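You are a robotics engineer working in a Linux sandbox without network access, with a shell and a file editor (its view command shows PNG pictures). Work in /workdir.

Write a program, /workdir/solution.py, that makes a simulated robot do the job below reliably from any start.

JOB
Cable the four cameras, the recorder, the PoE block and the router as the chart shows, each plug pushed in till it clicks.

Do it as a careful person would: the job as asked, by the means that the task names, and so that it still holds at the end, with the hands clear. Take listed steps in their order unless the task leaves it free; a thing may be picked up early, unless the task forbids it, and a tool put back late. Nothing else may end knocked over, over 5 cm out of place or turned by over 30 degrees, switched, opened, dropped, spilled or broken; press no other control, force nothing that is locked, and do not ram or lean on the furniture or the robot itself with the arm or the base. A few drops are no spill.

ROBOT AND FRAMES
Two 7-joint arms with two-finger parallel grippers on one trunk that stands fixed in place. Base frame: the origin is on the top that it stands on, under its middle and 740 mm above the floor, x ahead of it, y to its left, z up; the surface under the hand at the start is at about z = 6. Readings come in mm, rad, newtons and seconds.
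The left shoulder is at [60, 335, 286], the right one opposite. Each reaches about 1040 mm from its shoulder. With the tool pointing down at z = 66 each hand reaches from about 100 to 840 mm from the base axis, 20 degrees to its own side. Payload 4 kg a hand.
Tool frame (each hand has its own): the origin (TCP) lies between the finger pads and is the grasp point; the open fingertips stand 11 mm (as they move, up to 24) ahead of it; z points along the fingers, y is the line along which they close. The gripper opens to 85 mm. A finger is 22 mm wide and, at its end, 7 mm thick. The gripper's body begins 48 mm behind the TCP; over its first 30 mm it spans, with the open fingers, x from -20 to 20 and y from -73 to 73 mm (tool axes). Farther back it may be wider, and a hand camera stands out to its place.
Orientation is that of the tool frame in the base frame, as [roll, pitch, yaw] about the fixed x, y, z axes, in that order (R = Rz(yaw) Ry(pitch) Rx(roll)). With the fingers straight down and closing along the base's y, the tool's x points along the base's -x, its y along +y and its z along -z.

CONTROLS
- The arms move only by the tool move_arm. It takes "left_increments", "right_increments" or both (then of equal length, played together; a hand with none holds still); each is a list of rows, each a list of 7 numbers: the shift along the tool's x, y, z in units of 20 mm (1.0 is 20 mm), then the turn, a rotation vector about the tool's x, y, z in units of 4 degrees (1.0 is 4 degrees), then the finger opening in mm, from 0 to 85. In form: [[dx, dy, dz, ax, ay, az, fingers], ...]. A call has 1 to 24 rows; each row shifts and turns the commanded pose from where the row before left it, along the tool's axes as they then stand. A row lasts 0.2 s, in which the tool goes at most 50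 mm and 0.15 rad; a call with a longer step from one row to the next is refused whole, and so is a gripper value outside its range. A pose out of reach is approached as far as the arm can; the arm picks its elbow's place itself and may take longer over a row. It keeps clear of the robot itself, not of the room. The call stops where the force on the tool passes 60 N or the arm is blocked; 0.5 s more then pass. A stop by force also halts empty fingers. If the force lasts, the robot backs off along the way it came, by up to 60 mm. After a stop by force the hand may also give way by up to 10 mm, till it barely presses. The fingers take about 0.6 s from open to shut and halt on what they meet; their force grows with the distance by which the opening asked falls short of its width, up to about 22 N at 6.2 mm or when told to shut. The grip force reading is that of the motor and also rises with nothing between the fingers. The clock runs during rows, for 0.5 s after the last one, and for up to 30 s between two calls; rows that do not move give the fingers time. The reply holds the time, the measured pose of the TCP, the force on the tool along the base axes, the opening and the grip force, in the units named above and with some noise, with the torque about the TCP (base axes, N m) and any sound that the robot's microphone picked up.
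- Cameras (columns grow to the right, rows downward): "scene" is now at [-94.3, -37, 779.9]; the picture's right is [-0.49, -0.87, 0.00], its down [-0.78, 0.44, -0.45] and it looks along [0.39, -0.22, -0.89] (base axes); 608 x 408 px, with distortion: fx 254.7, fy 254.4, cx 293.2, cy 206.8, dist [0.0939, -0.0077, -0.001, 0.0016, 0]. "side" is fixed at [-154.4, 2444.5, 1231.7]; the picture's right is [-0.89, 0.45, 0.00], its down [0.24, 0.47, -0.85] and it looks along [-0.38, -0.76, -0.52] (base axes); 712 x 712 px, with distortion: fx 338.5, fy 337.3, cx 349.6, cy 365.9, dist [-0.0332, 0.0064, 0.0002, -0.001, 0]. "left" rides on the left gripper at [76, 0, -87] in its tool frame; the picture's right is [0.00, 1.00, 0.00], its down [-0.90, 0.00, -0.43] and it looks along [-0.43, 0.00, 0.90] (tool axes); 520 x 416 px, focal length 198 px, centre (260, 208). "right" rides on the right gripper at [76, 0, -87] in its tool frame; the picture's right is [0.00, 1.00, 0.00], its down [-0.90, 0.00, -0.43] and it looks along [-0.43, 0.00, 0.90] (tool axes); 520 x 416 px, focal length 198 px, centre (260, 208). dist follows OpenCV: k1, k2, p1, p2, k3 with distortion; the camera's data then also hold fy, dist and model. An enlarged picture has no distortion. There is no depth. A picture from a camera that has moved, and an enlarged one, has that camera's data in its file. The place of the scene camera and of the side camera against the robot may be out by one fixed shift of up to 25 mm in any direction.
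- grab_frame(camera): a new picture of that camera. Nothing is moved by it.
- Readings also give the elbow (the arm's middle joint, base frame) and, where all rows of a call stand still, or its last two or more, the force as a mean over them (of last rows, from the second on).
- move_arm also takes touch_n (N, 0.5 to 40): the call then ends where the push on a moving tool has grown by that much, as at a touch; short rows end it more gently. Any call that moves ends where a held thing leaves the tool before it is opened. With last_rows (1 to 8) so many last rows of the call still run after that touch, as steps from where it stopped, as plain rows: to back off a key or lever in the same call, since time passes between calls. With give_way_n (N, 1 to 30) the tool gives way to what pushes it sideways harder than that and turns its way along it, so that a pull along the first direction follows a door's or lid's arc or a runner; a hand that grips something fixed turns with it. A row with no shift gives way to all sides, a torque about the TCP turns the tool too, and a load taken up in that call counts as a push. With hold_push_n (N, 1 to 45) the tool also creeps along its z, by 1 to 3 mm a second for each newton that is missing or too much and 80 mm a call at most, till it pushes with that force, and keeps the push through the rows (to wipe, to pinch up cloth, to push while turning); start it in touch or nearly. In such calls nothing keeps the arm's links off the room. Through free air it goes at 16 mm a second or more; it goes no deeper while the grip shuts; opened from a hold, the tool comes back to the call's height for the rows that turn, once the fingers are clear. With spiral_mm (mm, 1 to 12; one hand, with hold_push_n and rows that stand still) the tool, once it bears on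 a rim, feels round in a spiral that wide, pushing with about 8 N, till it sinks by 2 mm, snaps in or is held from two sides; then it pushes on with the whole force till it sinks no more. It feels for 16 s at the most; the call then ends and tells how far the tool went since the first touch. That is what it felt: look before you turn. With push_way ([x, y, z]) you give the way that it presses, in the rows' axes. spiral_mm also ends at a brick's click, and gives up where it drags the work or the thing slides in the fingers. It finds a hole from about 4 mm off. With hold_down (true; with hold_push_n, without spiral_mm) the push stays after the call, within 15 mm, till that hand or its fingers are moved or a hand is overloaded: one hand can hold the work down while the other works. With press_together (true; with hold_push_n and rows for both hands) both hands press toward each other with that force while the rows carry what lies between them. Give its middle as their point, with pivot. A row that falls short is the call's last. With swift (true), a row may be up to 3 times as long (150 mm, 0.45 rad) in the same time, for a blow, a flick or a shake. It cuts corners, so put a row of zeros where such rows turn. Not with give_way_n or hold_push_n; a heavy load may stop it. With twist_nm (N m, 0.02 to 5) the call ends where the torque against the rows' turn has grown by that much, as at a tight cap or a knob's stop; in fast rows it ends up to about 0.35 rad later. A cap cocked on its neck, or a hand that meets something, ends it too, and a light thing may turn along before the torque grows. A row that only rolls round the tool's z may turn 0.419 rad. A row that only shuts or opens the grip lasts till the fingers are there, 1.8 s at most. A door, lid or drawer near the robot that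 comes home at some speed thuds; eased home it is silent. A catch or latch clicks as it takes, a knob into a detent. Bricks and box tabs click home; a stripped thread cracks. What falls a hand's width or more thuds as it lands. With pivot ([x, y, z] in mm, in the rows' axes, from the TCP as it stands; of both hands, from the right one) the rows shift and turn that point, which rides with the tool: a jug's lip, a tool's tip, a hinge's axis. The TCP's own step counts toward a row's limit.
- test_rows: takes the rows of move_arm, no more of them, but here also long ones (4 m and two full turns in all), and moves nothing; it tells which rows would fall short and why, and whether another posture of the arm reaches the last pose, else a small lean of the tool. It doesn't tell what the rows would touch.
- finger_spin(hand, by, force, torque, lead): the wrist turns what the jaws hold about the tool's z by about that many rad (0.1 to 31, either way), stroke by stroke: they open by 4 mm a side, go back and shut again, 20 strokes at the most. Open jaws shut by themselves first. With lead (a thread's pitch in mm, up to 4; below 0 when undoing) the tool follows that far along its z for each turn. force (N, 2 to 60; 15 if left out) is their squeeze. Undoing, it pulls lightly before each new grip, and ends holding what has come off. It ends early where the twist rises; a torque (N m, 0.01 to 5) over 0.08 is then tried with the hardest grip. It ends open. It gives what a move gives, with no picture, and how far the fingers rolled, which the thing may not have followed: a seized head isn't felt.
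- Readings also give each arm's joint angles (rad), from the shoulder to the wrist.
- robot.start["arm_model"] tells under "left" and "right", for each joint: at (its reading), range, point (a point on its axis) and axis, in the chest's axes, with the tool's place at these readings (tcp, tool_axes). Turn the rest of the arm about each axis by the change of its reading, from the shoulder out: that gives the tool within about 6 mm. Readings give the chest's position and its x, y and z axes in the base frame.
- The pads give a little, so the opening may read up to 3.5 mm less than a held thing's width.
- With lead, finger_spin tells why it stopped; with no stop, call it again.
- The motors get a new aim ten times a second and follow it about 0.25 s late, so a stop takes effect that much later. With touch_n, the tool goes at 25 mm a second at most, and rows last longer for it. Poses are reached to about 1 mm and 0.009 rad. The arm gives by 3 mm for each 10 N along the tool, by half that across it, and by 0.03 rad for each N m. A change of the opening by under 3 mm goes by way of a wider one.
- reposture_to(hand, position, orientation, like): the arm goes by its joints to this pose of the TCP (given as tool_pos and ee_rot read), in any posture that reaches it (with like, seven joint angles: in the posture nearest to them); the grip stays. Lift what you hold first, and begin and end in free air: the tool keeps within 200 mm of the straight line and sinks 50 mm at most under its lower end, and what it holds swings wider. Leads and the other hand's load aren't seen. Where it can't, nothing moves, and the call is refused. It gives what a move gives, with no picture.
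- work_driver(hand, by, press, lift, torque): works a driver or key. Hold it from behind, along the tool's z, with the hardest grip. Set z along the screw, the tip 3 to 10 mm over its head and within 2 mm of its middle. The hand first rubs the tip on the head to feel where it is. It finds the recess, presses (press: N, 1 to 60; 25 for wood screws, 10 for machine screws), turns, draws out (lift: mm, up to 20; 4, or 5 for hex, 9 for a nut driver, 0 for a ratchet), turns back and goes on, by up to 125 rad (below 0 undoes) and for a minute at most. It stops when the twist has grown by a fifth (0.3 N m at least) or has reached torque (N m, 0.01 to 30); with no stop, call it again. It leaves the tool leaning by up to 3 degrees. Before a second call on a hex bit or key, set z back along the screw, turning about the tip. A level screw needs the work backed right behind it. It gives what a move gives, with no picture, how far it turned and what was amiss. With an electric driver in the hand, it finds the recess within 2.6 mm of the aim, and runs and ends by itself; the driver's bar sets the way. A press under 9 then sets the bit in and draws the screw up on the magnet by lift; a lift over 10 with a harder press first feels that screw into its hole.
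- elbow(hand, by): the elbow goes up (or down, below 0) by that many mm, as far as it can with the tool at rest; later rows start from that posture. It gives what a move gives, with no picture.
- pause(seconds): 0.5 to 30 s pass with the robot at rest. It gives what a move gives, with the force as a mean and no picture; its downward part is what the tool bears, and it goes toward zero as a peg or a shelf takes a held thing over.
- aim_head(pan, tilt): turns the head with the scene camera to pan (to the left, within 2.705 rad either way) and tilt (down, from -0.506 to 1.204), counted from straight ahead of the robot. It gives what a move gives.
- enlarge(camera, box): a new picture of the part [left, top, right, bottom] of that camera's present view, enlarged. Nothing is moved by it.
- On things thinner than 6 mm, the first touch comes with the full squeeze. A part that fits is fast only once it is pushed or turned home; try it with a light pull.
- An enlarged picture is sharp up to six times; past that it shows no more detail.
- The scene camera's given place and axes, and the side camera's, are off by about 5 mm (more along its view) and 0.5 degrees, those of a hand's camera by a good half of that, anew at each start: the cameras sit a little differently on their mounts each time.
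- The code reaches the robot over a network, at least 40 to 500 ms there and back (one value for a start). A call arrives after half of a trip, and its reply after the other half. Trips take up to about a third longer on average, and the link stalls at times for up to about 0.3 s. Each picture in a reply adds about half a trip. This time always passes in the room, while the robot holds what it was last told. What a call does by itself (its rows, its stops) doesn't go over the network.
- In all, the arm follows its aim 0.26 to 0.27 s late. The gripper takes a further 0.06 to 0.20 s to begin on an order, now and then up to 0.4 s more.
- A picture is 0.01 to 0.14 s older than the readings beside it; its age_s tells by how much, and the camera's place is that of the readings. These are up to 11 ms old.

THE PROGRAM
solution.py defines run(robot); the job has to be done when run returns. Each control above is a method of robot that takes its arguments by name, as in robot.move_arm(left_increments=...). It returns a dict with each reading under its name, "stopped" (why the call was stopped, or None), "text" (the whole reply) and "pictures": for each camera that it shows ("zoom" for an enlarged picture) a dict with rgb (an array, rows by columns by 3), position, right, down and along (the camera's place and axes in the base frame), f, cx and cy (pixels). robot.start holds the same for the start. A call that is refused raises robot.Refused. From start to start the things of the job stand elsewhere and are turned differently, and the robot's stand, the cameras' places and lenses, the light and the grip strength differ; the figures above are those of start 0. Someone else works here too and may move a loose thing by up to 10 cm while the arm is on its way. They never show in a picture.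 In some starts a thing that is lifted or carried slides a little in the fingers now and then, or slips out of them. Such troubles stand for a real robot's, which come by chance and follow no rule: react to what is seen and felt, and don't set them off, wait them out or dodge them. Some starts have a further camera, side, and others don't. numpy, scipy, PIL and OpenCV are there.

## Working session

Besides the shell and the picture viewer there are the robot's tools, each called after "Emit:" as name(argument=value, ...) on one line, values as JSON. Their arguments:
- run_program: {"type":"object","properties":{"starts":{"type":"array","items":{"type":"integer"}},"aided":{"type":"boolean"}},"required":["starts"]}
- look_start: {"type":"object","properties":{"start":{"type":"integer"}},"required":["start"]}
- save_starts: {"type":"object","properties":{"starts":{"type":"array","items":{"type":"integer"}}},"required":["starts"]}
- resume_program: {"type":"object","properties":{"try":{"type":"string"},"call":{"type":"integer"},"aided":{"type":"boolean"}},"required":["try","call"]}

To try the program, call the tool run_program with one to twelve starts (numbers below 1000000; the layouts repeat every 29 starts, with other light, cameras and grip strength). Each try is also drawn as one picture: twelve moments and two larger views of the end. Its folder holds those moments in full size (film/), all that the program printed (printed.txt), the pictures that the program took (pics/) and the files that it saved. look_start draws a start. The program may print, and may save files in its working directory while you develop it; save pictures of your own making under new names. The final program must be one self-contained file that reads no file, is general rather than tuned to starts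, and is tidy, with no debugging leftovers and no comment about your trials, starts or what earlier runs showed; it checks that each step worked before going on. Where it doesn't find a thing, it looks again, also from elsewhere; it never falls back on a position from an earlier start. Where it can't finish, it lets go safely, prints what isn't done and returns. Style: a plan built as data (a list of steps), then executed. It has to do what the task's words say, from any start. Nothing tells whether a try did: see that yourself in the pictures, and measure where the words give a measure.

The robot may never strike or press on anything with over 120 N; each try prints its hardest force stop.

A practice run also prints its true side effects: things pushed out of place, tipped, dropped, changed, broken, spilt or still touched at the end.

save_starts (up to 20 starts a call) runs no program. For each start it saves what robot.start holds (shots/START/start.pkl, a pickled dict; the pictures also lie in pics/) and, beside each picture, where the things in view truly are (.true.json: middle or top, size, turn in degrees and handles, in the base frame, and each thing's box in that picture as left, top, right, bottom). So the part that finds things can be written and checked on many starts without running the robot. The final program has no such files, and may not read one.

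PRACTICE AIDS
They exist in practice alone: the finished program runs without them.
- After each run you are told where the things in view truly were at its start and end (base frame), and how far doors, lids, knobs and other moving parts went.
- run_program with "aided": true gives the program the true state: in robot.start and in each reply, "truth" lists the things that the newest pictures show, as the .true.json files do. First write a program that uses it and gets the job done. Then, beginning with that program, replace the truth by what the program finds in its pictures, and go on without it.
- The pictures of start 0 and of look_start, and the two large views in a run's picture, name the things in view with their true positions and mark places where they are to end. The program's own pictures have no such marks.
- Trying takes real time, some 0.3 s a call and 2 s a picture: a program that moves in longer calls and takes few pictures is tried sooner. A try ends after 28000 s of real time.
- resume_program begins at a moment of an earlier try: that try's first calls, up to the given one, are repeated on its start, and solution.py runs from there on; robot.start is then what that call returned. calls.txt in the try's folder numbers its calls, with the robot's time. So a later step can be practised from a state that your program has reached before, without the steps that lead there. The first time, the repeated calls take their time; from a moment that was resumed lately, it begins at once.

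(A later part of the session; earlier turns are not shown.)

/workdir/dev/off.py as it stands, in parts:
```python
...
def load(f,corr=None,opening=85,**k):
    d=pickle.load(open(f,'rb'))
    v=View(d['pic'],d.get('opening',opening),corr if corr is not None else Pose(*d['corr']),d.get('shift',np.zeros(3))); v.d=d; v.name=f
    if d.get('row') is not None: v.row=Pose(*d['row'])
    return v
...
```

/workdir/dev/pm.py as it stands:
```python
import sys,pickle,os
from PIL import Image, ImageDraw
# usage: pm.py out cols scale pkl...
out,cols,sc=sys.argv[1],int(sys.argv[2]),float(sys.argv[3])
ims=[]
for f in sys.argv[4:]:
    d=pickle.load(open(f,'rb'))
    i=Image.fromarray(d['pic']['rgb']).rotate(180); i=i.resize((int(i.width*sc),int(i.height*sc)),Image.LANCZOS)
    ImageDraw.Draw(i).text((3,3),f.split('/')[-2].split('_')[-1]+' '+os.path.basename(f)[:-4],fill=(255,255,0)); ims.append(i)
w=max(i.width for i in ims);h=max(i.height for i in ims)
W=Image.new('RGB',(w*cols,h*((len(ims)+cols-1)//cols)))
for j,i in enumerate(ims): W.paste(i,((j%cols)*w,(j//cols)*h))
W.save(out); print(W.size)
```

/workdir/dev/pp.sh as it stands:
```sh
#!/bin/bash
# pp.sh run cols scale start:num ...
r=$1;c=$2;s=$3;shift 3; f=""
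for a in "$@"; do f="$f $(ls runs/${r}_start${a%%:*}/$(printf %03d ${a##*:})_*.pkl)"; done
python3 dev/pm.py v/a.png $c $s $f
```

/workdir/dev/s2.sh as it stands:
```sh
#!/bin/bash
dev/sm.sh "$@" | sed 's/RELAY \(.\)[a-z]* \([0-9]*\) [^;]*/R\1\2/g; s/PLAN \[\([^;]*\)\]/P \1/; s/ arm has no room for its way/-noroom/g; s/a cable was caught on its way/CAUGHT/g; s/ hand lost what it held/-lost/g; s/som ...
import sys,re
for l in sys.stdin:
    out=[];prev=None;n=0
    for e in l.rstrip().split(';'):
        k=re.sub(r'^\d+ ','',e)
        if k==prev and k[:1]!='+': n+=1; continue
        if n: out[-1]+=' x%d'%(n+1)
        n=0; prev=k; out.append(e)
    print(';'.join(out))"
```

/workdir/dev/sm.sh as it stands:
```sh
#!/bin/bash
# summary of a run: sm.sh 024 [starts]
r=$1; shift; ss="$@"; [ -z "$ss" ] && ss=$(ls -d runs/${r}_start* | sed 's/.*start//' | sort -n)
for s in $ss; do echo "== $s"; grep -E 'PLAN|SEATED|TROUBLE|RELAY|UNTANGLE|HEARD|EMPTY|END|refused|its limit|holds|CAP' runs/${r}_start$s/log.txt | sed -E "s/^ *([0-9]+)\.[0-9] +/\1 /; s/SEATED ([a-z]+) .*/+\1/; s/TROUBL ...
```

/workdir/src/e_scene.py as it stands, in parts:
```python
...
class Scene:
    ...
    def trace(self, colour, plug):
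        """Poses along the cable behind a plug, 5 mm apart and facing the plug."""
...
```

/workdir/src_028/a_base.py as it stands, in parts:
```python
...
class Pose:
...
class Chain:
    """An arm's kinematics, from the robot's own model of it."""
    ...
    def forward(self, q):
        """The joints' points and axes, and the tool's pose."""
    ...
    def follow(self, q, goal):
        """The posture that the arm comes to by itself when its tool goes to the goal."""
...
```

```bash
cd /workdir; grep -E 'TRIAL|still|moved' runs/029_start6/log.txt | cut -c8-130 | awk '/TRIAL/{print;next} /still/{print;n=0;next} {n++; if(n==1||n==2||n==6)print}'; grep -E 'straight held|slant held' runs/029_start8/log.txt | cut -c8-170; grep -E 'LATCH|plugs' runs/029_start26/log.txt | cut -c1-150
```

```text
TRIAL 6 2.5 asked [0.2, 0.37, -0.35, 1.8, 0.15, 1.0, 2.53] got [0.18, 0.37, -0.38, 1.8, 0.16, 1.0, 2.52]
  still [0.18, 0.37, -0.38, 1.8, 0.16, 1.0, 2.52]
  moved 20 5 [0.17, 0.35, -0.39, 1.76, 0.15, 1.06, 2.53]
  moved -20 5 [0.18, 0.38, -0.38, 1.8, 0.16, 1.0, 2.52]
  moved -20 2 [0.17, 0.37, -0.4, 1.8, 0.17, 1.0, 2.51]
TRIAL 6 2.65 asked [0.46, 0.34, 0.0, 1.81, 0.0, 0.99, 2.68] got [0.42, 0.34, -0.06, 1.81, 0.02, 0.99, 2.66]
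  still [0.42, 0.34, -0.06, 1.81, 0.03, 0.99, 2.65]
  moved 20 5 [0.44, 0.32, -0.03, 1.78, 0.01, 1.05, 2.67]
  moved -20 5 [0.44, 0.34, -0.03, 1.81, 0.02, 0.99, 2.66]
  moved -20 2 [0.42, 0.34, -0.06, 1.81, 0.02, 1.0, 2.65]
TRIAL 6 2.8 asked [0.74, 0.35, 0.37, 1.82, -0.14, 1.0, 2.83] got [0.68, 0.34, 0.29, 1.82, -0.11, 1.0, 2.8]
  still [0.68, 0.34, 0.29, 1.82, -0.11, 1.0, 2.8]
  moved 20 5 [0.68, 0.32, 0.29, 1.79, -0.1, 1.05, 2.78]
  moved -20 5 [0.67, 0.34, 0.28, 1.82, -0.11, 1.0, 2.79]
  moved -20 2 [0.67, 0.34, 0.28, 1.82, -0.11, 1.0, 2.79]
TRIAL 6 2.95 asked [1.31, 0.61, 1.31, 1.84, -0.64, 1.2, -2.94] got [1.31, 0.62, 1.32, 1.84, -0.65, 1.21, -2.92]
  still [1.31, 0.62, 1.32, 1.84, -0.65, 1.21, -2.92]
  moved 20 5 [1.36, 0.67, 1.46, 1.81, -0.69, 1.32, -2.86]
  moved -20 5 [1.34, 0.69, 1.43, 1.84, -0.72, 1.28, -2.84]
  moved -20 2 [1.34, 0.69, 1.43, 1.84, -0.72, 1.27, -2.84]
TRIAL 4 2.5 asked [-0.64, 0.62, -1.3, 1.89, -2.49, -1.16, -0.9] got [-0.64, 0.6, -1.28, 1.89, -2.51, -1.14, -0.88]
  still [-0.63, 0.6, -1.28, 1.89, -2.51, -1.14, -0.88]
  moved 20 5 [-0.66, 0.57, -1.31, 1.86, -2.54, -1.19, -0.85]
  moved -20 5 [-0.63, 0.6, -1.27, 1.89, -2.51, -1.14, -0.87]
  moved -20 2 [-0.63, 0.59, -1.27, 1.89, -2.52, -1.14, -0.87]
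TRIAL 4 2.7 asked [-0.5, 0.44, -0.97, 1.89, -2.72, -1.03, -0.66] got [-0.5, 0.43, -0.97, 1.9, -2.73, -1.03, -0.64]
  still [-0.5, 0.44, -0.97, 1.9, -2.73, -1.03, -0.65]
  moved 20 5 [-0.52, 0.41, -0.99, 1.86, -2.76, -1.08, -0.61]
  moved -20 5 [-0.49, 0.44, -0.96, 1.89, -2.73, -1.03, -0.64]
  moved -20 2 [-0.49, 0.44, -0.96, 1.9, -2.73, -1.02, -0.64]
TRIAL 4 2.9 asked [-0.24, 0.33, -0.59, 1.9, -2.92, -0.97, -0.44] got [-0.25, 0.33, -0.6, 1.9, -2.92, -0.98, -0.44]
  still [-0.25, 0.33, -0.6, 1.9, -2.92, -0.98, -0.44]
  moved 20 5 [-0.27, 0.3, -0.61, 1.86, -2.95, -1.04, -0.42]
  moved -20 5 [-0.25, 0.33, -0.6, 1.9, -2.92, -0.98, -0.45]
  moved -20 2 [-0.25, 0.33, -0.6, 1.9, -2.92, -0.98, -0.46]
TRIAL 3 2.4 asked [0.98, 0.3, 1.24, 2.31, -0.41, 0.78, -1.72] got [0.98, 0.3, 1.23, 2.31, -0.4, 0.77, -1.74]
  still [0.98, 0.3, 1.23, 2.31, -0.4, 0.77, -1.74]
  moved 20 5 [1.08, 0.23, 1.31, 2.28, -0.31, 0.83, -1.84]
  moved -20 5 [0.98, 0.29, 1.24, 2.31, -0.39, 0.77, -1.74]
  moved -20 2 [0.97, 0.3, 1.22, 2.31, -0.4, 0.77, -1.75]
TRIAL 3 2.4 asked [1.13, 0.22, 1.35, 2.39, -0.33, 0.73, -1.8] got [1.13, 0.22, 1.35, 2.39, -0.32, 0.73, -1.81]
  still [1.12, 0.22, 1.35, 2.39, -0.32, 0.73, -1.81]
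  moved 20 5 [1.3, 0.14, 1.48, 2.35, -0.2, 0.78, -1.95]
  moved -20 5 [1.13, 0.22, 1.35, 2.39, -0.32, 0.73, -1.82]
  moved -20 2 [1.11, 0.21, 1.33, 2.39, -0.31, 0.73, -1.82]
TRIAL 3 2.4 asked [-0.62, 0.1, -0.62, 2.39, 0.09, 0.67, -2.34] got [-0.57, 0.09, -0.57, 2.4, 0.08, 0.67, -2.34]
  still [-0.57, 0.09, -0.57, 2.4, 0.08, 0.67, -2.34]
  moved 20 5 [-0.59, 0.03, -0.57, 2.36, 0.03, 0.76, -2.27]
  moved -20 5 [-0.56, 0.09, -0.56, 2.4, 0.08, 0.68, -2.34]
  moved -20 2 [-0.55, 0.09, -0.55, 2.4, 0.08, 0.68, -2.34]
TRIAL 3 2.4 asked [-1.1, 0.12, -1.12, 2.42, 0.18, 0.68, -2.42] got [-1.08, 0.12, -1.12, 2.42, 0.18, 0.67, -2.44]
  still [-1.08, 0.12, -1.12, 2.42, 0.18, 0.67, -2.44]
  moved 20 5 [-1.2, -0.01, -1.13, 2.38, -0.0, 0.77, -2.21]
  moved -20 5 [-1.1, 0.13, -1.15, 2.42, 0.2, 0.68, -2.47]
  moved -20 2 [-1.08, 0.13, -1.12, 2.42, 0.19, 0.67, -2.46]
straight held <-74.6 30.5 319.5 | 0.1 -0.1 -0.1> [('first ', [-158.0, 103.0, 94.0]), ('second', [-75.0, 31.0, 320.0]), ('second', [-62.0, 31.0, 325.0])]
straight held <-74.2 29.7 280.4 | 0.1 -0.1 -0.1> [('first ', [-157.0, 102.0, 55.0]), ('second', [-75.0, 31.0, 281.0]), ('second', [-61.0, 31.0, 286.0])]
straight held <-74.1 30.6 254.6 | 0.1 -0.1 -0.1> [('first ', [-158.0, 103.0, 28.0]), ('second', [-75.0, 32.0, 255.0]), ('second', [-61.0, 32.0, 260.0])]
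straight held <-75.4 31.4 229.9 | 0.1 -0.1 -0.1> [('first ', [-152.0, 110.0, 21.0]), ('second', [-76.0, 32.0, 230.0]), ('second', [-62.0, 32.0, 235.0])]
straight held <-76.1 30.8 200.2 | 0.1 -0.1 -0.1> [('first ', [-141.0, 119.0, 20.0]), ('second', [-77.0, 32.0, 200.0]), ('second', [-63.0, 32.0, 205.0])]
straight held <-76.1 30.1 160.5 | 0.1 -0.1 -0.1> [('first ', [-118.0, 134.0, 15.0]), ('second', [-77.0, 31.0, 161.0]), ('second', [-63.0, 31.0, 166.0])]
straight held <-74.1 29.5 119.4 | 0.1 -0.1 -0.1> [('first ', [-104.0, 144.0, 10.0]), ('second', [-74.0, 30.0, 120.0]), ('second', [-61.0, 30.0, 125.0])]
straight held <-73.8 30.4 79.8 | 0.1 -0.1 0.1> [('first ', [-99.0, 146.0, 8.0]), ('second', [-75.0, 31.0, 80.0]), ('second', [-61.0, 31.0, 86.0])]
straight held <-75.9 29.2 45.1 | -0.0 -0.1 -0.1> [('first ', [-98.0, 143.0, 6.0]), ('second', [-76.0, 30.0, 45.0]), ('second', [-63.0, 30.0, 51.0])]
slant held <-64.4 90.0 250.1 | 0.1 -0.2 -0.1> [('first ', [-146.0, 164.0, 22.0]), ('second', [-65.0, 91.0, 250.0]), ('second', [-52.0, 91.0, 256.0])]
slant held <-67.1 75.3 199.3 | 0.1 -0.1 -0.1> [('first ', [-132.0, 172.0, 19.0]), ('second', [-68.0, 76.0, 200.0]), ('second', [-55.0, 76.0, 205.0])]
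slant held <-68.6 63.3 160.2 | 0.1 -0.1 -0.1> [('first ', [-123.0, 176.0, 15.0]), ('second', [-69.0, 64.0, 161.0]), ('second', [-56.0, 64.0, 166.0])]
slant held <-72.0 50.8 120.7 | -0.4 -0.0 -0.1> [('first ', [-115.0, 179.0, 9.0]), ('second', [-72.0, 52.0, 121.0]), ('second', [-59.0, 52.0, 126.0])]
slant held <-73.3 40.8 79.5 | -0.4 0.0 0.1> [('first ', [-115.0, 178.0, 8.0]), ('second', [-74.0, 41.0, 79.0]), ('second', [-61.0, 41.0, 85.0])]
slant held <-76.5 29.9 43.9 | 0.1 0.0 0.1> [('first ', [-113.0, 175.0, 6.0]), ('second', [-77.0, 31.0, 44.0]), ('second', [-64.0, 31.0, 50.0])]
slant held <-34.5 89.4 249.6 | 0.1 0.1 0.1> [('first ', [-116.0, 164.0, 22.0]), ('second', [-35.0, 90.0, 250.0]), ('second', [-22.0, 90.0, 255.0])]
slant held <-44.0 74.8 198.6 | 0.1 0.0 0.1> [('first ', [-109.0, 169.0, 19.0]), ('second', [-44.0, 76.0, 199.0]), ('second', [-31.0, 76.0, 204.0])]
slant held <-52.7 64.8 159.8 | 0.1 0.0 0.1> [('first ', [-102.0, 174.0, 15.0]), ('second', [-53.0, 66.0, 160.0]), ('second', [-40.0, 66.0, 165.0])]
slant held <-60.6 51.5 120.3 | 0.1 0.0 0.1> [('first ', [-99.0, 174.0, 9.0]), ('second', [-61.0, 52.0, 120.0]), ('second', [-48.0, 52.0, 126.0])]
slant held <-68.8 40.2 79.2 | 0.1 0.1 0.1> [('first ', [-99.0, 173.0, 8.0]), ('second', [-69.0, 41.0, 79.0]), ('second', [-56.0, 41.0, 85.0])]
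slant held <-75.7 29.2 44.5 | 0.1 0.0 0.1> [('first ', [-98.0, 169.0, 6.0]), ('second', [-76.0, 30.0, 45.0]), ('second', [-63.0, 30.0, 51.0])]
  85.6 plugs [(0.68, <-42.5 144.9 4.9 | -14.8 -0.0 0.0>), (0.67, <-18.7 233.4 4.9 | -15.4 -0.0 0.0>)]
  96.3 LATCH UP True
 161.1 plugs [(0.51, <-88.7 120.3 4.9 | 19.6 -0.0 0.0>), (0.49, <-93.6 177.5 4.9 | 5.0 -0.0 0.0>)]
 167.9 LATCH UP False
 231.5 plugs [(0.73, <-91.2 176.2 4.9 | 3.5 -0.0 0.0>), (0.72, <-84.2 123.2 4.9 | 22.2 -0.0 0.0>)]
 242.6 LATCH UP True
 303.0 plugs [(0.57, <-91.0 173.1 4.9 | -3.0 -0.0 0.0>), (0.51, <-88.4 118.5 4.9 | 15.3 -0.0 0.0>)]
 309.9 LATCH UP False
 374.5 plugs [(0.72, <-84.7 125.6 4.9 | 20.6 -0.0 0.0>), (0.72, <-90.6 176.3 4.9 | 0.7 -0.0 0.0>)]
 381.5 LATCH UP True
```

```bash
cd /workdir; dev/s2.sh 029 4 13 14 17 23; grep -h 'PULLED\|CAUGHT' runs/029_start{4,13,14,17,23}/log.txt | tr '\n' ';'
```

```text
== 4
186 +red;216 ! right-noroom;283 ! cable of camera B is caught;384 +red;393 Rr13;543 +orange;581 ! C was not found x5;639 ! right-noroom;674 ! C was not found;674 END {camera B recorder PoE 3 recorder PoE 2};
== 13
198 +red;321 +red;352 ! CAUGHT;397 Rr13;484 ! badshut;504 END {recorder PoE 2 camera B};
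== 14
246 +red;378 +red;496 +orange;576 ! badshut;642 ! C found no flat place;802 CAP;
== 17
206 +red;296 ! B does not sit well in fingers;382 ! right-lost;436 Rr5;444 ! badshut;465 ! left-noroom x2;502 ! C was not found;502 END {recorder PoE 2};
== 23
220 +red;310 ! cable of camera B is caught;343 HEARD thud;343 ! left-lost;389 ! B found no flat place;479 +red;534 ! CAUGHT;573 Rl13;722 +orange;800 CAP;
 107.6 CAUGHT True; 316.7 PULLED True True; 112.2 CAUGHT True; 138.8 CAUGHT True; 613.2 PULLED True True; 116.7 CAUGHT True; 126.2 CAUGHT True; 370.2 PULLED True True;
```

```bash
cd /workdir; for s in 4 13 14 17 23; do grep -E '#[0-9]+ (socket|raised|parted|holder)' runs/029_start$s/log.txt | awk '{printf "%d%s%s ",$1,$2,substr($3,1,1) substr($3,7,1)}' | cut -c1-400; echo; done; awk '$1>=380 && $1<=803' runs/029_start14/log.txt | grep -E 'socket|take|landed|pressed|PULLED|TROUBLE|notch|plug from|probe' | grep -v '#' | cut -c1-130 | head -40
```

```text
107#14ss 259#29ss 266#30s 294#31ss 301#32s 312#33r 316#34p 341#35h 352#37h 576#52ss 578#53ss 581#54ss 583#55ss 585#56ss 588#57ss 590#58ss 592#59ss 595#60ss 598#61ss 600#62ss 603#63ss 669#68ss 671#69ss 674#70ss 

112#14ss 237#25ss 243#26s 279#27h 290#29h 504#41ss 

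138#14ss 285#25ss 296#26s 335#27h 346#29h 560#41ss 568#42s 587#43ss 594#44s 607#45r 613#46p 653#47ss 660#48s 704#50h 714#52h 790#54h 

116#14ss 251#25ss 263#26s 296#27h 308#28ss 314#29s 347#30h 357#32h 494#39ss 499#40ss 502#41ss 

126#14ss 283#25ss 290#26s 321#27ss 327#28s 347#29ss 353#30s 365#31r 370#32p 401#33ss 408#34s 438#35h 448#37h 781#57ss 787#58s 

 431.1 take left 13.4 [-0.11, 0.61, -0.28] [0.7, -0.2, -0.7]
 544.2 take right 13.8 [-0.29, -0.09, -0.34] [0.3, -0.4, -0.7]
 560.3 socket <29.6 90.8 8.5 | 0.2 -0.0 0.0> 0.79
 560.3 socket <77.8 95.5 8.5 | 29.7 -0.0 0.0> 0.76
 568.2 socket near <79.2 89.8 15.6 | 27.7 2.9 -35.4> 0.79 lean 10
 576.0 take left 1.8 [2.73, -4.59, 9.45] [-0.2, -5.3, 14.4]
 576.0 TROUBLE the fingers did not shut on the thing as they should
 587.0 socket <33.9 84.7 8.5 | -0.2 -0.0 0.0> 0.8
 587.0 socket <80.5 92.6 8.4 | 31.9 -0.0 0.0> 0.76
 594.9 socket near <82.1 87.0 15.0 | 30.6 3.5 -34.4> 0.79 lean 10
 602.7 take left 28.5 [-0.11, 0.44, -0.02] [-0.5, -0.6, 0.0]
 613.2 PULLED True True
 620.6 landed <19.8 117.3 14.4 | -0.2 -0.3 0.2> [0.3, -0.5, 0.7]
 629.5 landed <8.8 56.6 14.3 | -0.2 0.2 0.2> [-0.8, 0.7, -0.1]
 634.9 landed <11.0 74.6 29.3 | 0.3 0.1 0.0> [1.5, -0.5, 0.5]
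 640.5 landed <14.4 99.5 31.4 | -0.2 0.1 0.0> [-0.7, -0.5, 0.3]
 642.5 TROUBLE the socket of camera C found no flat place
 653.4 socket <30.6 84.9 8.5 | 1.5 -0.0 0.0> 0.77
 653.4 socket <47.2 124.3 8.5 | -3.9 -0.0 0.0> 0.75
 660.6 socket near <49.4 120.8 10.8 | -6.0 -15.4 -16.9> 0.78 lean 10
 674.1 take left 21.1 [1.21, 0.91, 0.18] [-0.4, -0.3, -0.1]
 682.1 landed <20.1 116.6 12.3 | 0.1 -0.2 -0.2> [0.2, 0.4, 1.3]
 691.3 landed <9.5 56.7 9.6 | 0.2 -0.2 -0.1> [-0.4, 0.4, -0.3]
 702.4 pressed <0.6 -1.0 4.3 | 0.0 0.1 -0.0> [0.5, -0.6, 10.2]
 704.3 socket held <3.9 -1.6 -0.0 | 1.8 0.0 0.0> 0.81 0.56 front -2.09
 714.7 socket held <-0.1 0.3 0.0 | -0.7 0.0 0.0> 0.81 0.53 front -1.98
 714.7 plug from holder <3.8 0.5 -0.0 | 0.4 -0.0 0.0> 0.61 0.81
 714.7 notch <-0.0 -2.0 -0.3 | -0.0 -0.0 0.0> 0.28
 720.2 probe [0.0, 0.0] [3.32, 0.1, 0.87] [-0.6, -0.4, 1.2] [0.1, -0.5, 9.3]
 730.6 probe [0.0, -0.6] [3.83, -0.03, 0.08] [0.5, -0.7, 0.6] [1.0, -0.4, 10.4]
 740.5 probe [-0.2, 0.0] [3.53, 0.02, -0.42] [0.4, -1.1, 0.3] [0.8, -0.8, 9.9]
 750.4 probe [0.2, -0.2] [3.74, 0.73, -0.53] [0.6, 0.2, 0.8] [-0.6, 0.5, 9.9]
 760.3 probe [-0.6, 0.0] [4.32, -0.88, 1.25] [0.2, 0.9, 0.2] [-0.7, -0.5, 9.6]
 770.2 probe [0.4, 1.2] [4.05, 0.38, 1.96] [-0.3, 0.1, -0.4] [-0.4, 0.1, 9.6]
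 780.5 probe [0.2, -1.6] [4.03, 0.22, -0.69] [0.1, 1.6, 2.2] [0.8, 0.4, 9.0]
 790.4 socket held <-0.0 -0.1 0.0 | -0.6 0.0 0.0> 0.81 0.56 front -1.91
 790.4 plug from holder <4.1 0.6 -0.0 | 0.3 0.0 0.0> 0.5 0.69
 790.4 notch <-0.0 1.0 -0.8 | 0.0 0.0 0.0> 0.18
 796.0 probe [-0.2, -0.2] [4.08, -0.24, -0.12] [0.0, -0.7, -0.2] [0.0, 0.3, 10.1]
```

```bash
cd /workdir; dev/pp.sh 029 5 0.56 14:41 14:42 14:50 14:51 14:52 13:26 13:27 13:41 17:26 17:27 17:28 17:30 17:39 4:31 4:33 4:52 23:27 23:31 23:33 23:57
```

```text
(1455, 928)
```

View /workdir/v/a.png

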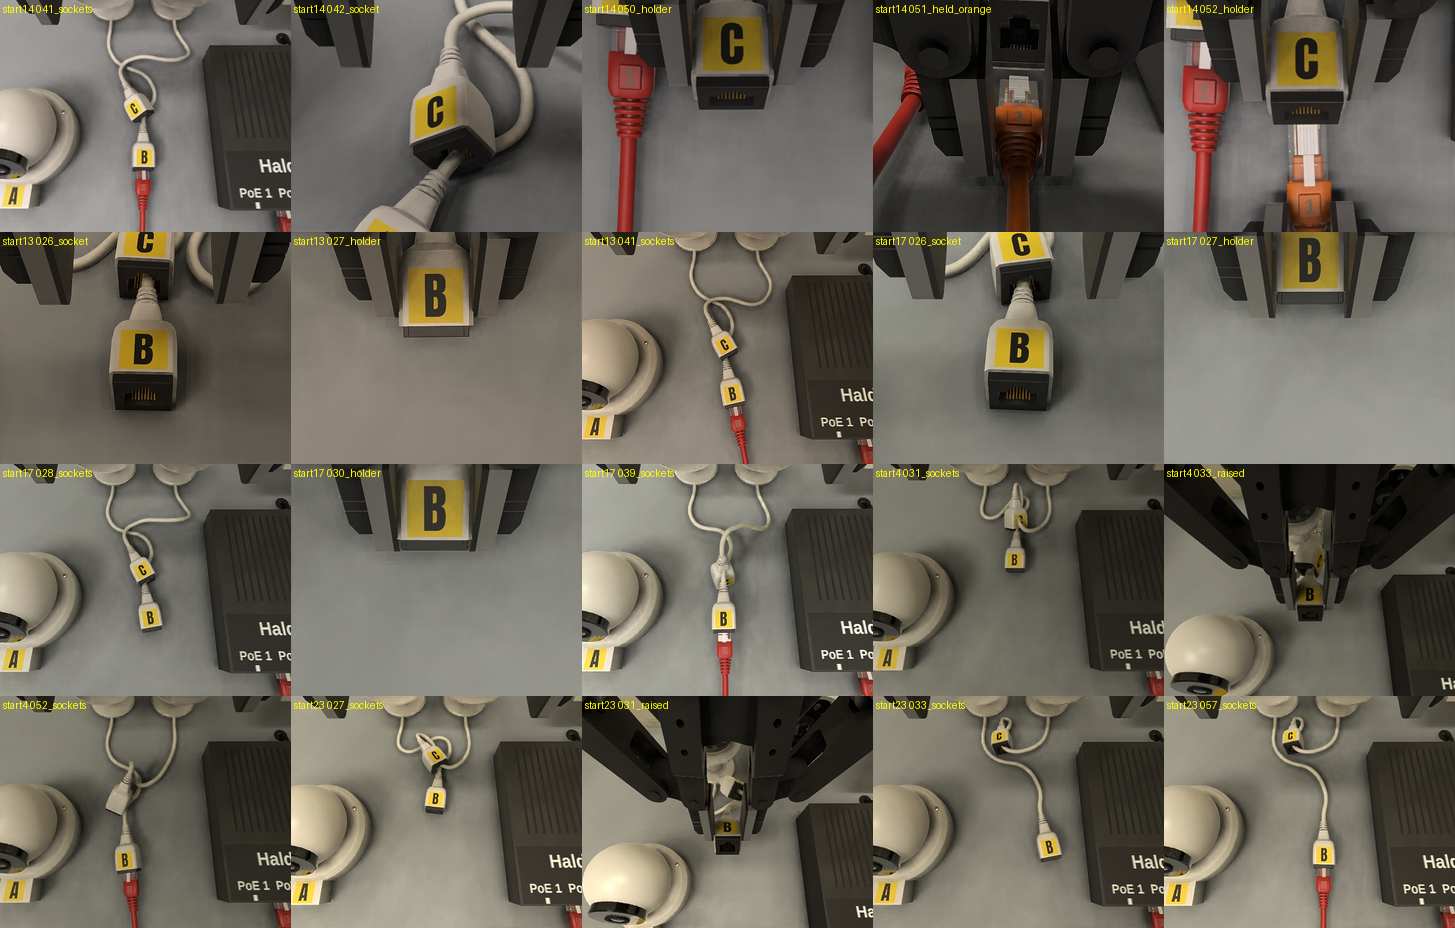

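```bash
cd /workdir
awk '$1>=824 && $1<=880' runs/028_start17/log.txt | grep -v '#\|entry\|plugs\|held' | cut -c1-170; cat > dev/drift.py <<'E'
# drift.py RUN : calls in which the elbow ended far from where Chain.follow puts it
exec(open('/workdir/dev/off.py').read())
import glob
def calls(f):
    with open(f,'rb') as h:
        while True:
            try: yield pickle.load(h)
            except EOFError: return
if __name__=='__main__':
  for d in sorted(glob.glob(f'/workdir/runs/{sys.argv[1]}_start*')):
    k=int(d.split('start')[1]); s=pickle.load(open(f'/workdir/shots/{k%29}/start.pkl','rb'))
    ch={h:Chain(s['arm_model'][h],np.array(s['chest position'])) for h in('left','right')}
    prev=None; errs=[]
    for n,c,a,r in calls(d+'/trace.pkl'):
        for h in ch:
            if prev and c=='move_arm' and h+'_increments' in a and not r['stopped']:
                q=q0=np.array(prev[h+'_joint angles']); t=ch[h].forward(q)[2]
                for row in a[h+'_increments']:
                    t=t*Pose(np.array(row[:3])*20,Rotation.from_rotvec(np.radians(np.array(row[3:6])*4)).as_matrix()); q=ch[h].follow(q,t)
                q1=np.array(r[h+'_joint angles']); e=np.linalg.norm(ch[h].forward(q)[0][3]-ch[h].forward(q1)[0][3]); errs.append(e)
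                if e>float(sys.argv[2]): print(k,round(r['time']),h[0],len(a[h+'_increments']),'err',round(e),q0.round(1).tolist(),'pred',q.round(1).tolist(),'got',q1.round(1).tolist(),np.round(r[h+'_tool_pos']).astype(int).tolist())
        prev=r
    print(k,'n',len(errs),np.percentile(errs,[50,90,99]).round(1))
E
python3 dev/drift.py 029 30
```

```text
 824.6    steered right [0.78, -0.6, 0.6, 2.21, 0.33, 1.45, 2.84] [0.03, -0.01, 0.01, 0.0, 0.01, 0.01, -0.02]
 824.6 pick 0.5 router 1 <-162.0 -494.2 5.0 | 3.6 -0.0 0.0> boot ('right', -10)
 824.6    travel right <257.9 -487.7 128.0 | -176.4 -10.0 180.0> cost 10013.56
 830.4    reposture right [-1.82, 0.35, -1.59, 1.93, -2.74, -1.42, 0.16] False 22.2
 845.0    steered right [-1.43, 0.33, -1.09, 2.14, -2.72, -1.05, 0.16] [0.01, -0.01, 0.02, 0.0, -0.01, 0.01, 0.01]
 847.1    steered right [-1.08, 0.21, -0.61, 2.15, -2.9, -0.99, 0.38] [0.02, -0.01, 0.02, 0.0, -0.01, 0.01, 0.0]
 851.0 inspect black <-162.5 -494.8 4.1 | 2.8 -0.3 0.1> 0.58 0.57 0.66
 857.8 take right 13.3 [0.07, 0.53, -0.13] [0.3, 0.3, -0.5]
 860.2    stopped right the arm was blocked (upper arm on something outside); the co <196.3 -493.4 27.3 | -176.8 -9.9 -179.9> [-0.7, 0.4, 0.3]
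 860.2 TROUBLE a cable was caught on its way
 862.3    stopped right the force on the tool changed by as much as was asked; the c <196.2 -493.3 26.5 | -176.8 -9.9 -179.9> [-0.9, -0.8, 0.4]
 869.7 ADVANCE black ['recorder LAN', 'router 1'] call 384
 869.7    travel right <279.9 -193.0 290.0 | 180.0 -0.0 180.0> cost 5.99
 873.7    steered right [-1.74, 0.46, -1.84, 2.32, -2.66, -1.13, -0.36] [0.01, 0.01, -0.0, 0.0, 0.0, -0.0, -0.01]
 876.8    steered right [-1.43, 0.44, -2.01, 2.19, -2.75, -1.23, -0.77] [0.02, 0.02, -0.01, 0.0, 0.01, -0.01, -0.02]
 878.3    steered right [-1.22, 0.63, -2.04, 2.19, -2.62, -1.34, -1.05] [-0.02, -0.01, -0.0, 0.0, -0.01, 0.01, 0.02]
 879.7    travel right <193.8 -399.3 290.0 | 180.0 -0.0 180.0> cost 5.84
13 n 148 [1.1 2.6 4.8]
14 95 r 2 err 35 [-1.2, 0.3, -1.5, 2.0, 0.3, 1.2, 2.7] pred [-1.4, 0.3, -1.6, 2.0, 0.3, 1.2, 2.8] got [-1.4, 0.4, -1.7, 2.0, 0.4, 1.2, 2.7] [343, -348, 274]
14 98 r 2 err 31 [-1.4, 0.3, -1.7, 2.0, 0.4, 1.2, 2.8] pred [-1.6, 0.4, -1.8, 1.9, 0.4, 1.3, 2.8] got [-1.5, 0.5, -1.8, 1.9, 0.4, 1.3, 2.7] [330, -378, 290]
14 193 r 10 err 70 [-0.2, 0.6, -0.7, 2.5, 1.0, 0.4, 2.2] pred [-1.2, 0.3, -1.7, 2.1, 0.3, 1.0, 2.9] got [-1.1, 0.4, -1.8, 2.1, 0.5, 1.1, 2.7] [309, -241, 231]
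14 n 234 [ 1.3  3.5 28.3]
17 229 r 5 err 37 [0.6, 0.8, -0.6, 1.4, 0.5, 1.1, 2.2] pred [1.3, 0.6, -0.0, 2.1, 1.2, 0.4, 1.1] got [1.4, 0.6, 0.2, 2.1, 1.0, 0.3, 1.3] [295, 87, 71]
17 423 r 3 err 41 [1.2, -0.4, 0.9, 2.1, 0.3, 1.3, 2.7] pred [1.1, -0.5, 1.0, 2.1, 0.4, 1.4, 2.9] got [1.3, -0.6, 1.0, 2.1, 0.5, 1.4, 2.7] [281, -425, 292]
17 n 154 [ 1.4  4.  31.3]
23 535 l 4 err 81 [-0.5, 0.7, -0.8, 2.5, 1.3, 0.5, 1.7] pred [-0.5, 0.6, -0.8, 2.6, 1.2, 0.5, 1.8] got [-0.6, 0.8, -1.0, 2.5, 1.4, 0.6, 1.5] [290, 308, 26]
23 612 l 24 err 44 [-1.3, 0.6, -1.5, 2.1, 0.6, 1.3, 2.7] pred [-1.2, 0.3, -1.4, 2.2, 0.3, 1.1, 2.8] got [-1.2, 0.4, -1.5, 2.2, 0.4, 1.1, 2.6] [245, 332, 194]
23 n 242 [ 1.2  3.6 13.5]
25 86 l 2 err 37 [1.6, -0.2, 1.2, 2.0, 0.2, 1.2, 2.6] pred [1.7, 0.1, 1.6, 2.0, -0.1, 1.1, 3.2] got [1.5, 0.1, 1.3, 2.0, -0.1, 1.1, 3.1] [352, 243, 263]
25 n 22 [ 1.8  3.2 30.3]
26 n 95 [ 1.4  4.3 20.3]
4 n 185 [ 1.3  4.8 16.1]
6 83 r 4 err 32 [1.3, 0.6, 1.3, 1.8, -0.6, 1.2, -2.9] pred [1.3, 0.6, 1.4, 1.8, -0.6, 1.3, -2.9] got [1.4, 0.7, 1.5, 1.8, -0.7, 1.3, -2.9] [419, -149, 220]
6 n 77 [ 1.2  4.1 18.2]
8 n 62 [1.4 2.7 4.4]
```

```bash
cd /workdir; dev/pp.sh 028 4 0.68 4:52 4:95 4:96 4:97 13:56 13:60 13:61 13:70 17:56 17:57 17:58 17:101 14:47 2:94 2:95 2:96
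```

```text
(1412, 1128)
```

View /workdir/v/a.png

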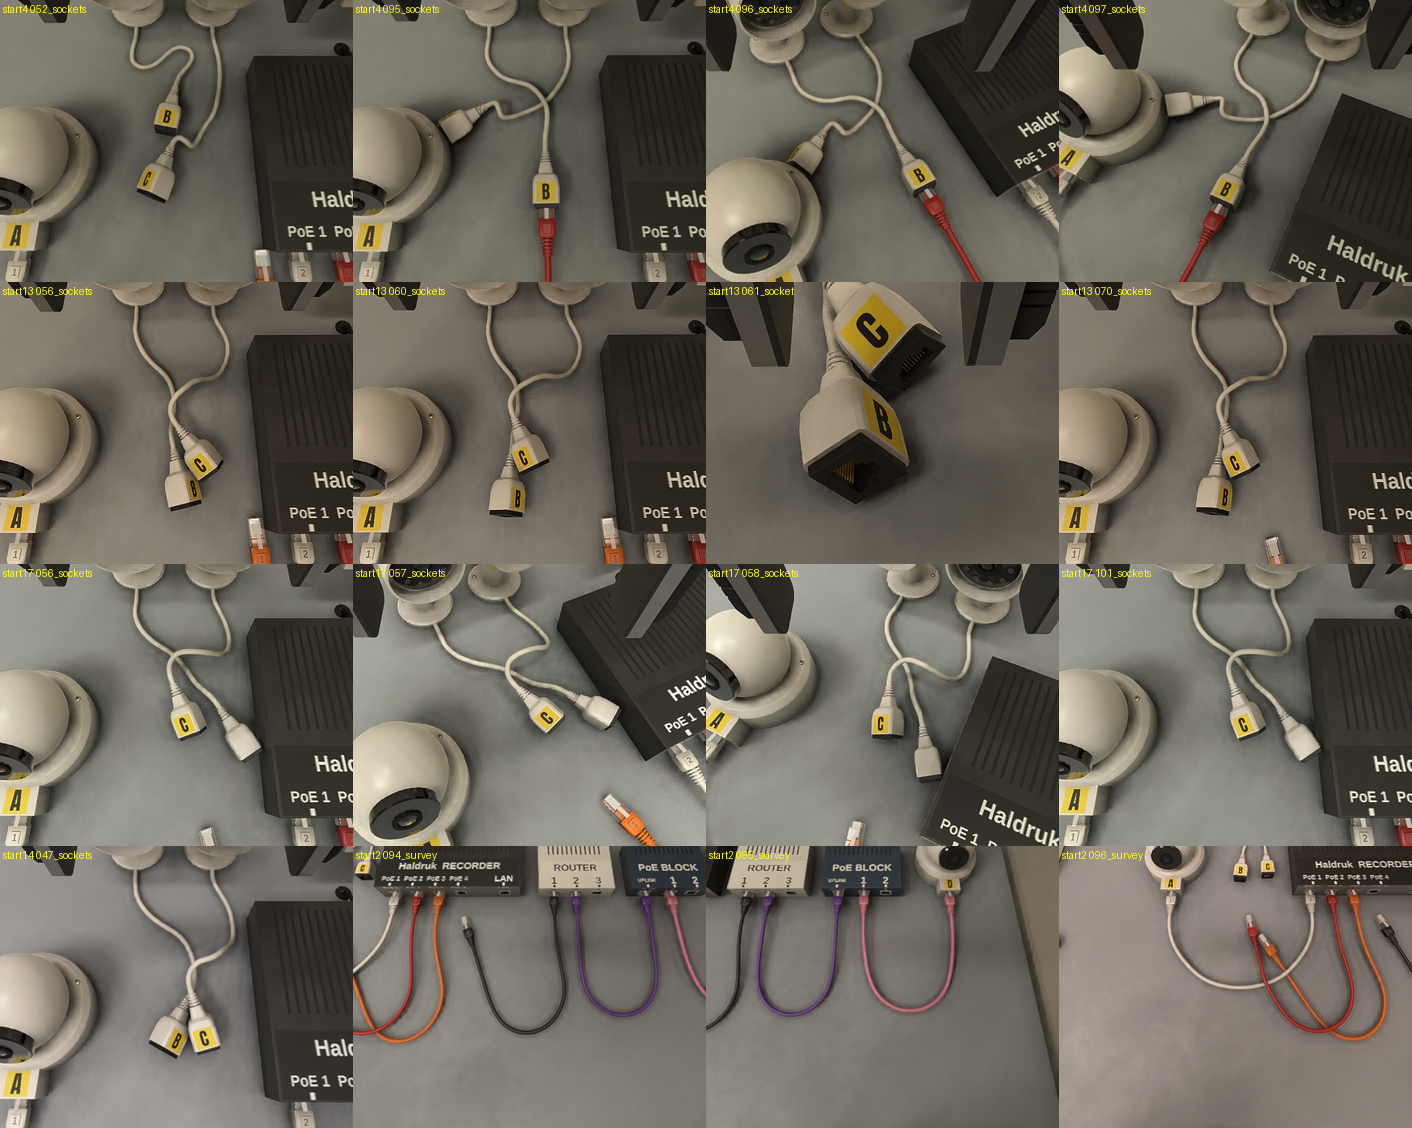

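```bash
cd /workdir; wc src/*.py; cat dev/b.sh
```

```text
   260   1427  11732 src/a_base.py
   124    815   6831 src/b_pattern.py
    97    702   5328 src/c_plugs.py
    52    368   2741 src/c_sockets.py
   102    704   5086 src/c_things.py
   315   1971  17731 src/d_arm.py
    96    632   5538 src/e_scene.py
   227   1508  11297 src/f_holds.py
   759   4564  39800 src/g_job.py
    11     38    423 src/y_dev.py
   113    525   4803 src/z_exp.py
    23     49   1208 src/z_survey.py
  2179  13303 112518 total
#!/bin/bash
cd /workdir; dev/build.sh src/e_scene.py src/f_holds.py src/g_job.py "$@" && python3 dev/lint.py
```

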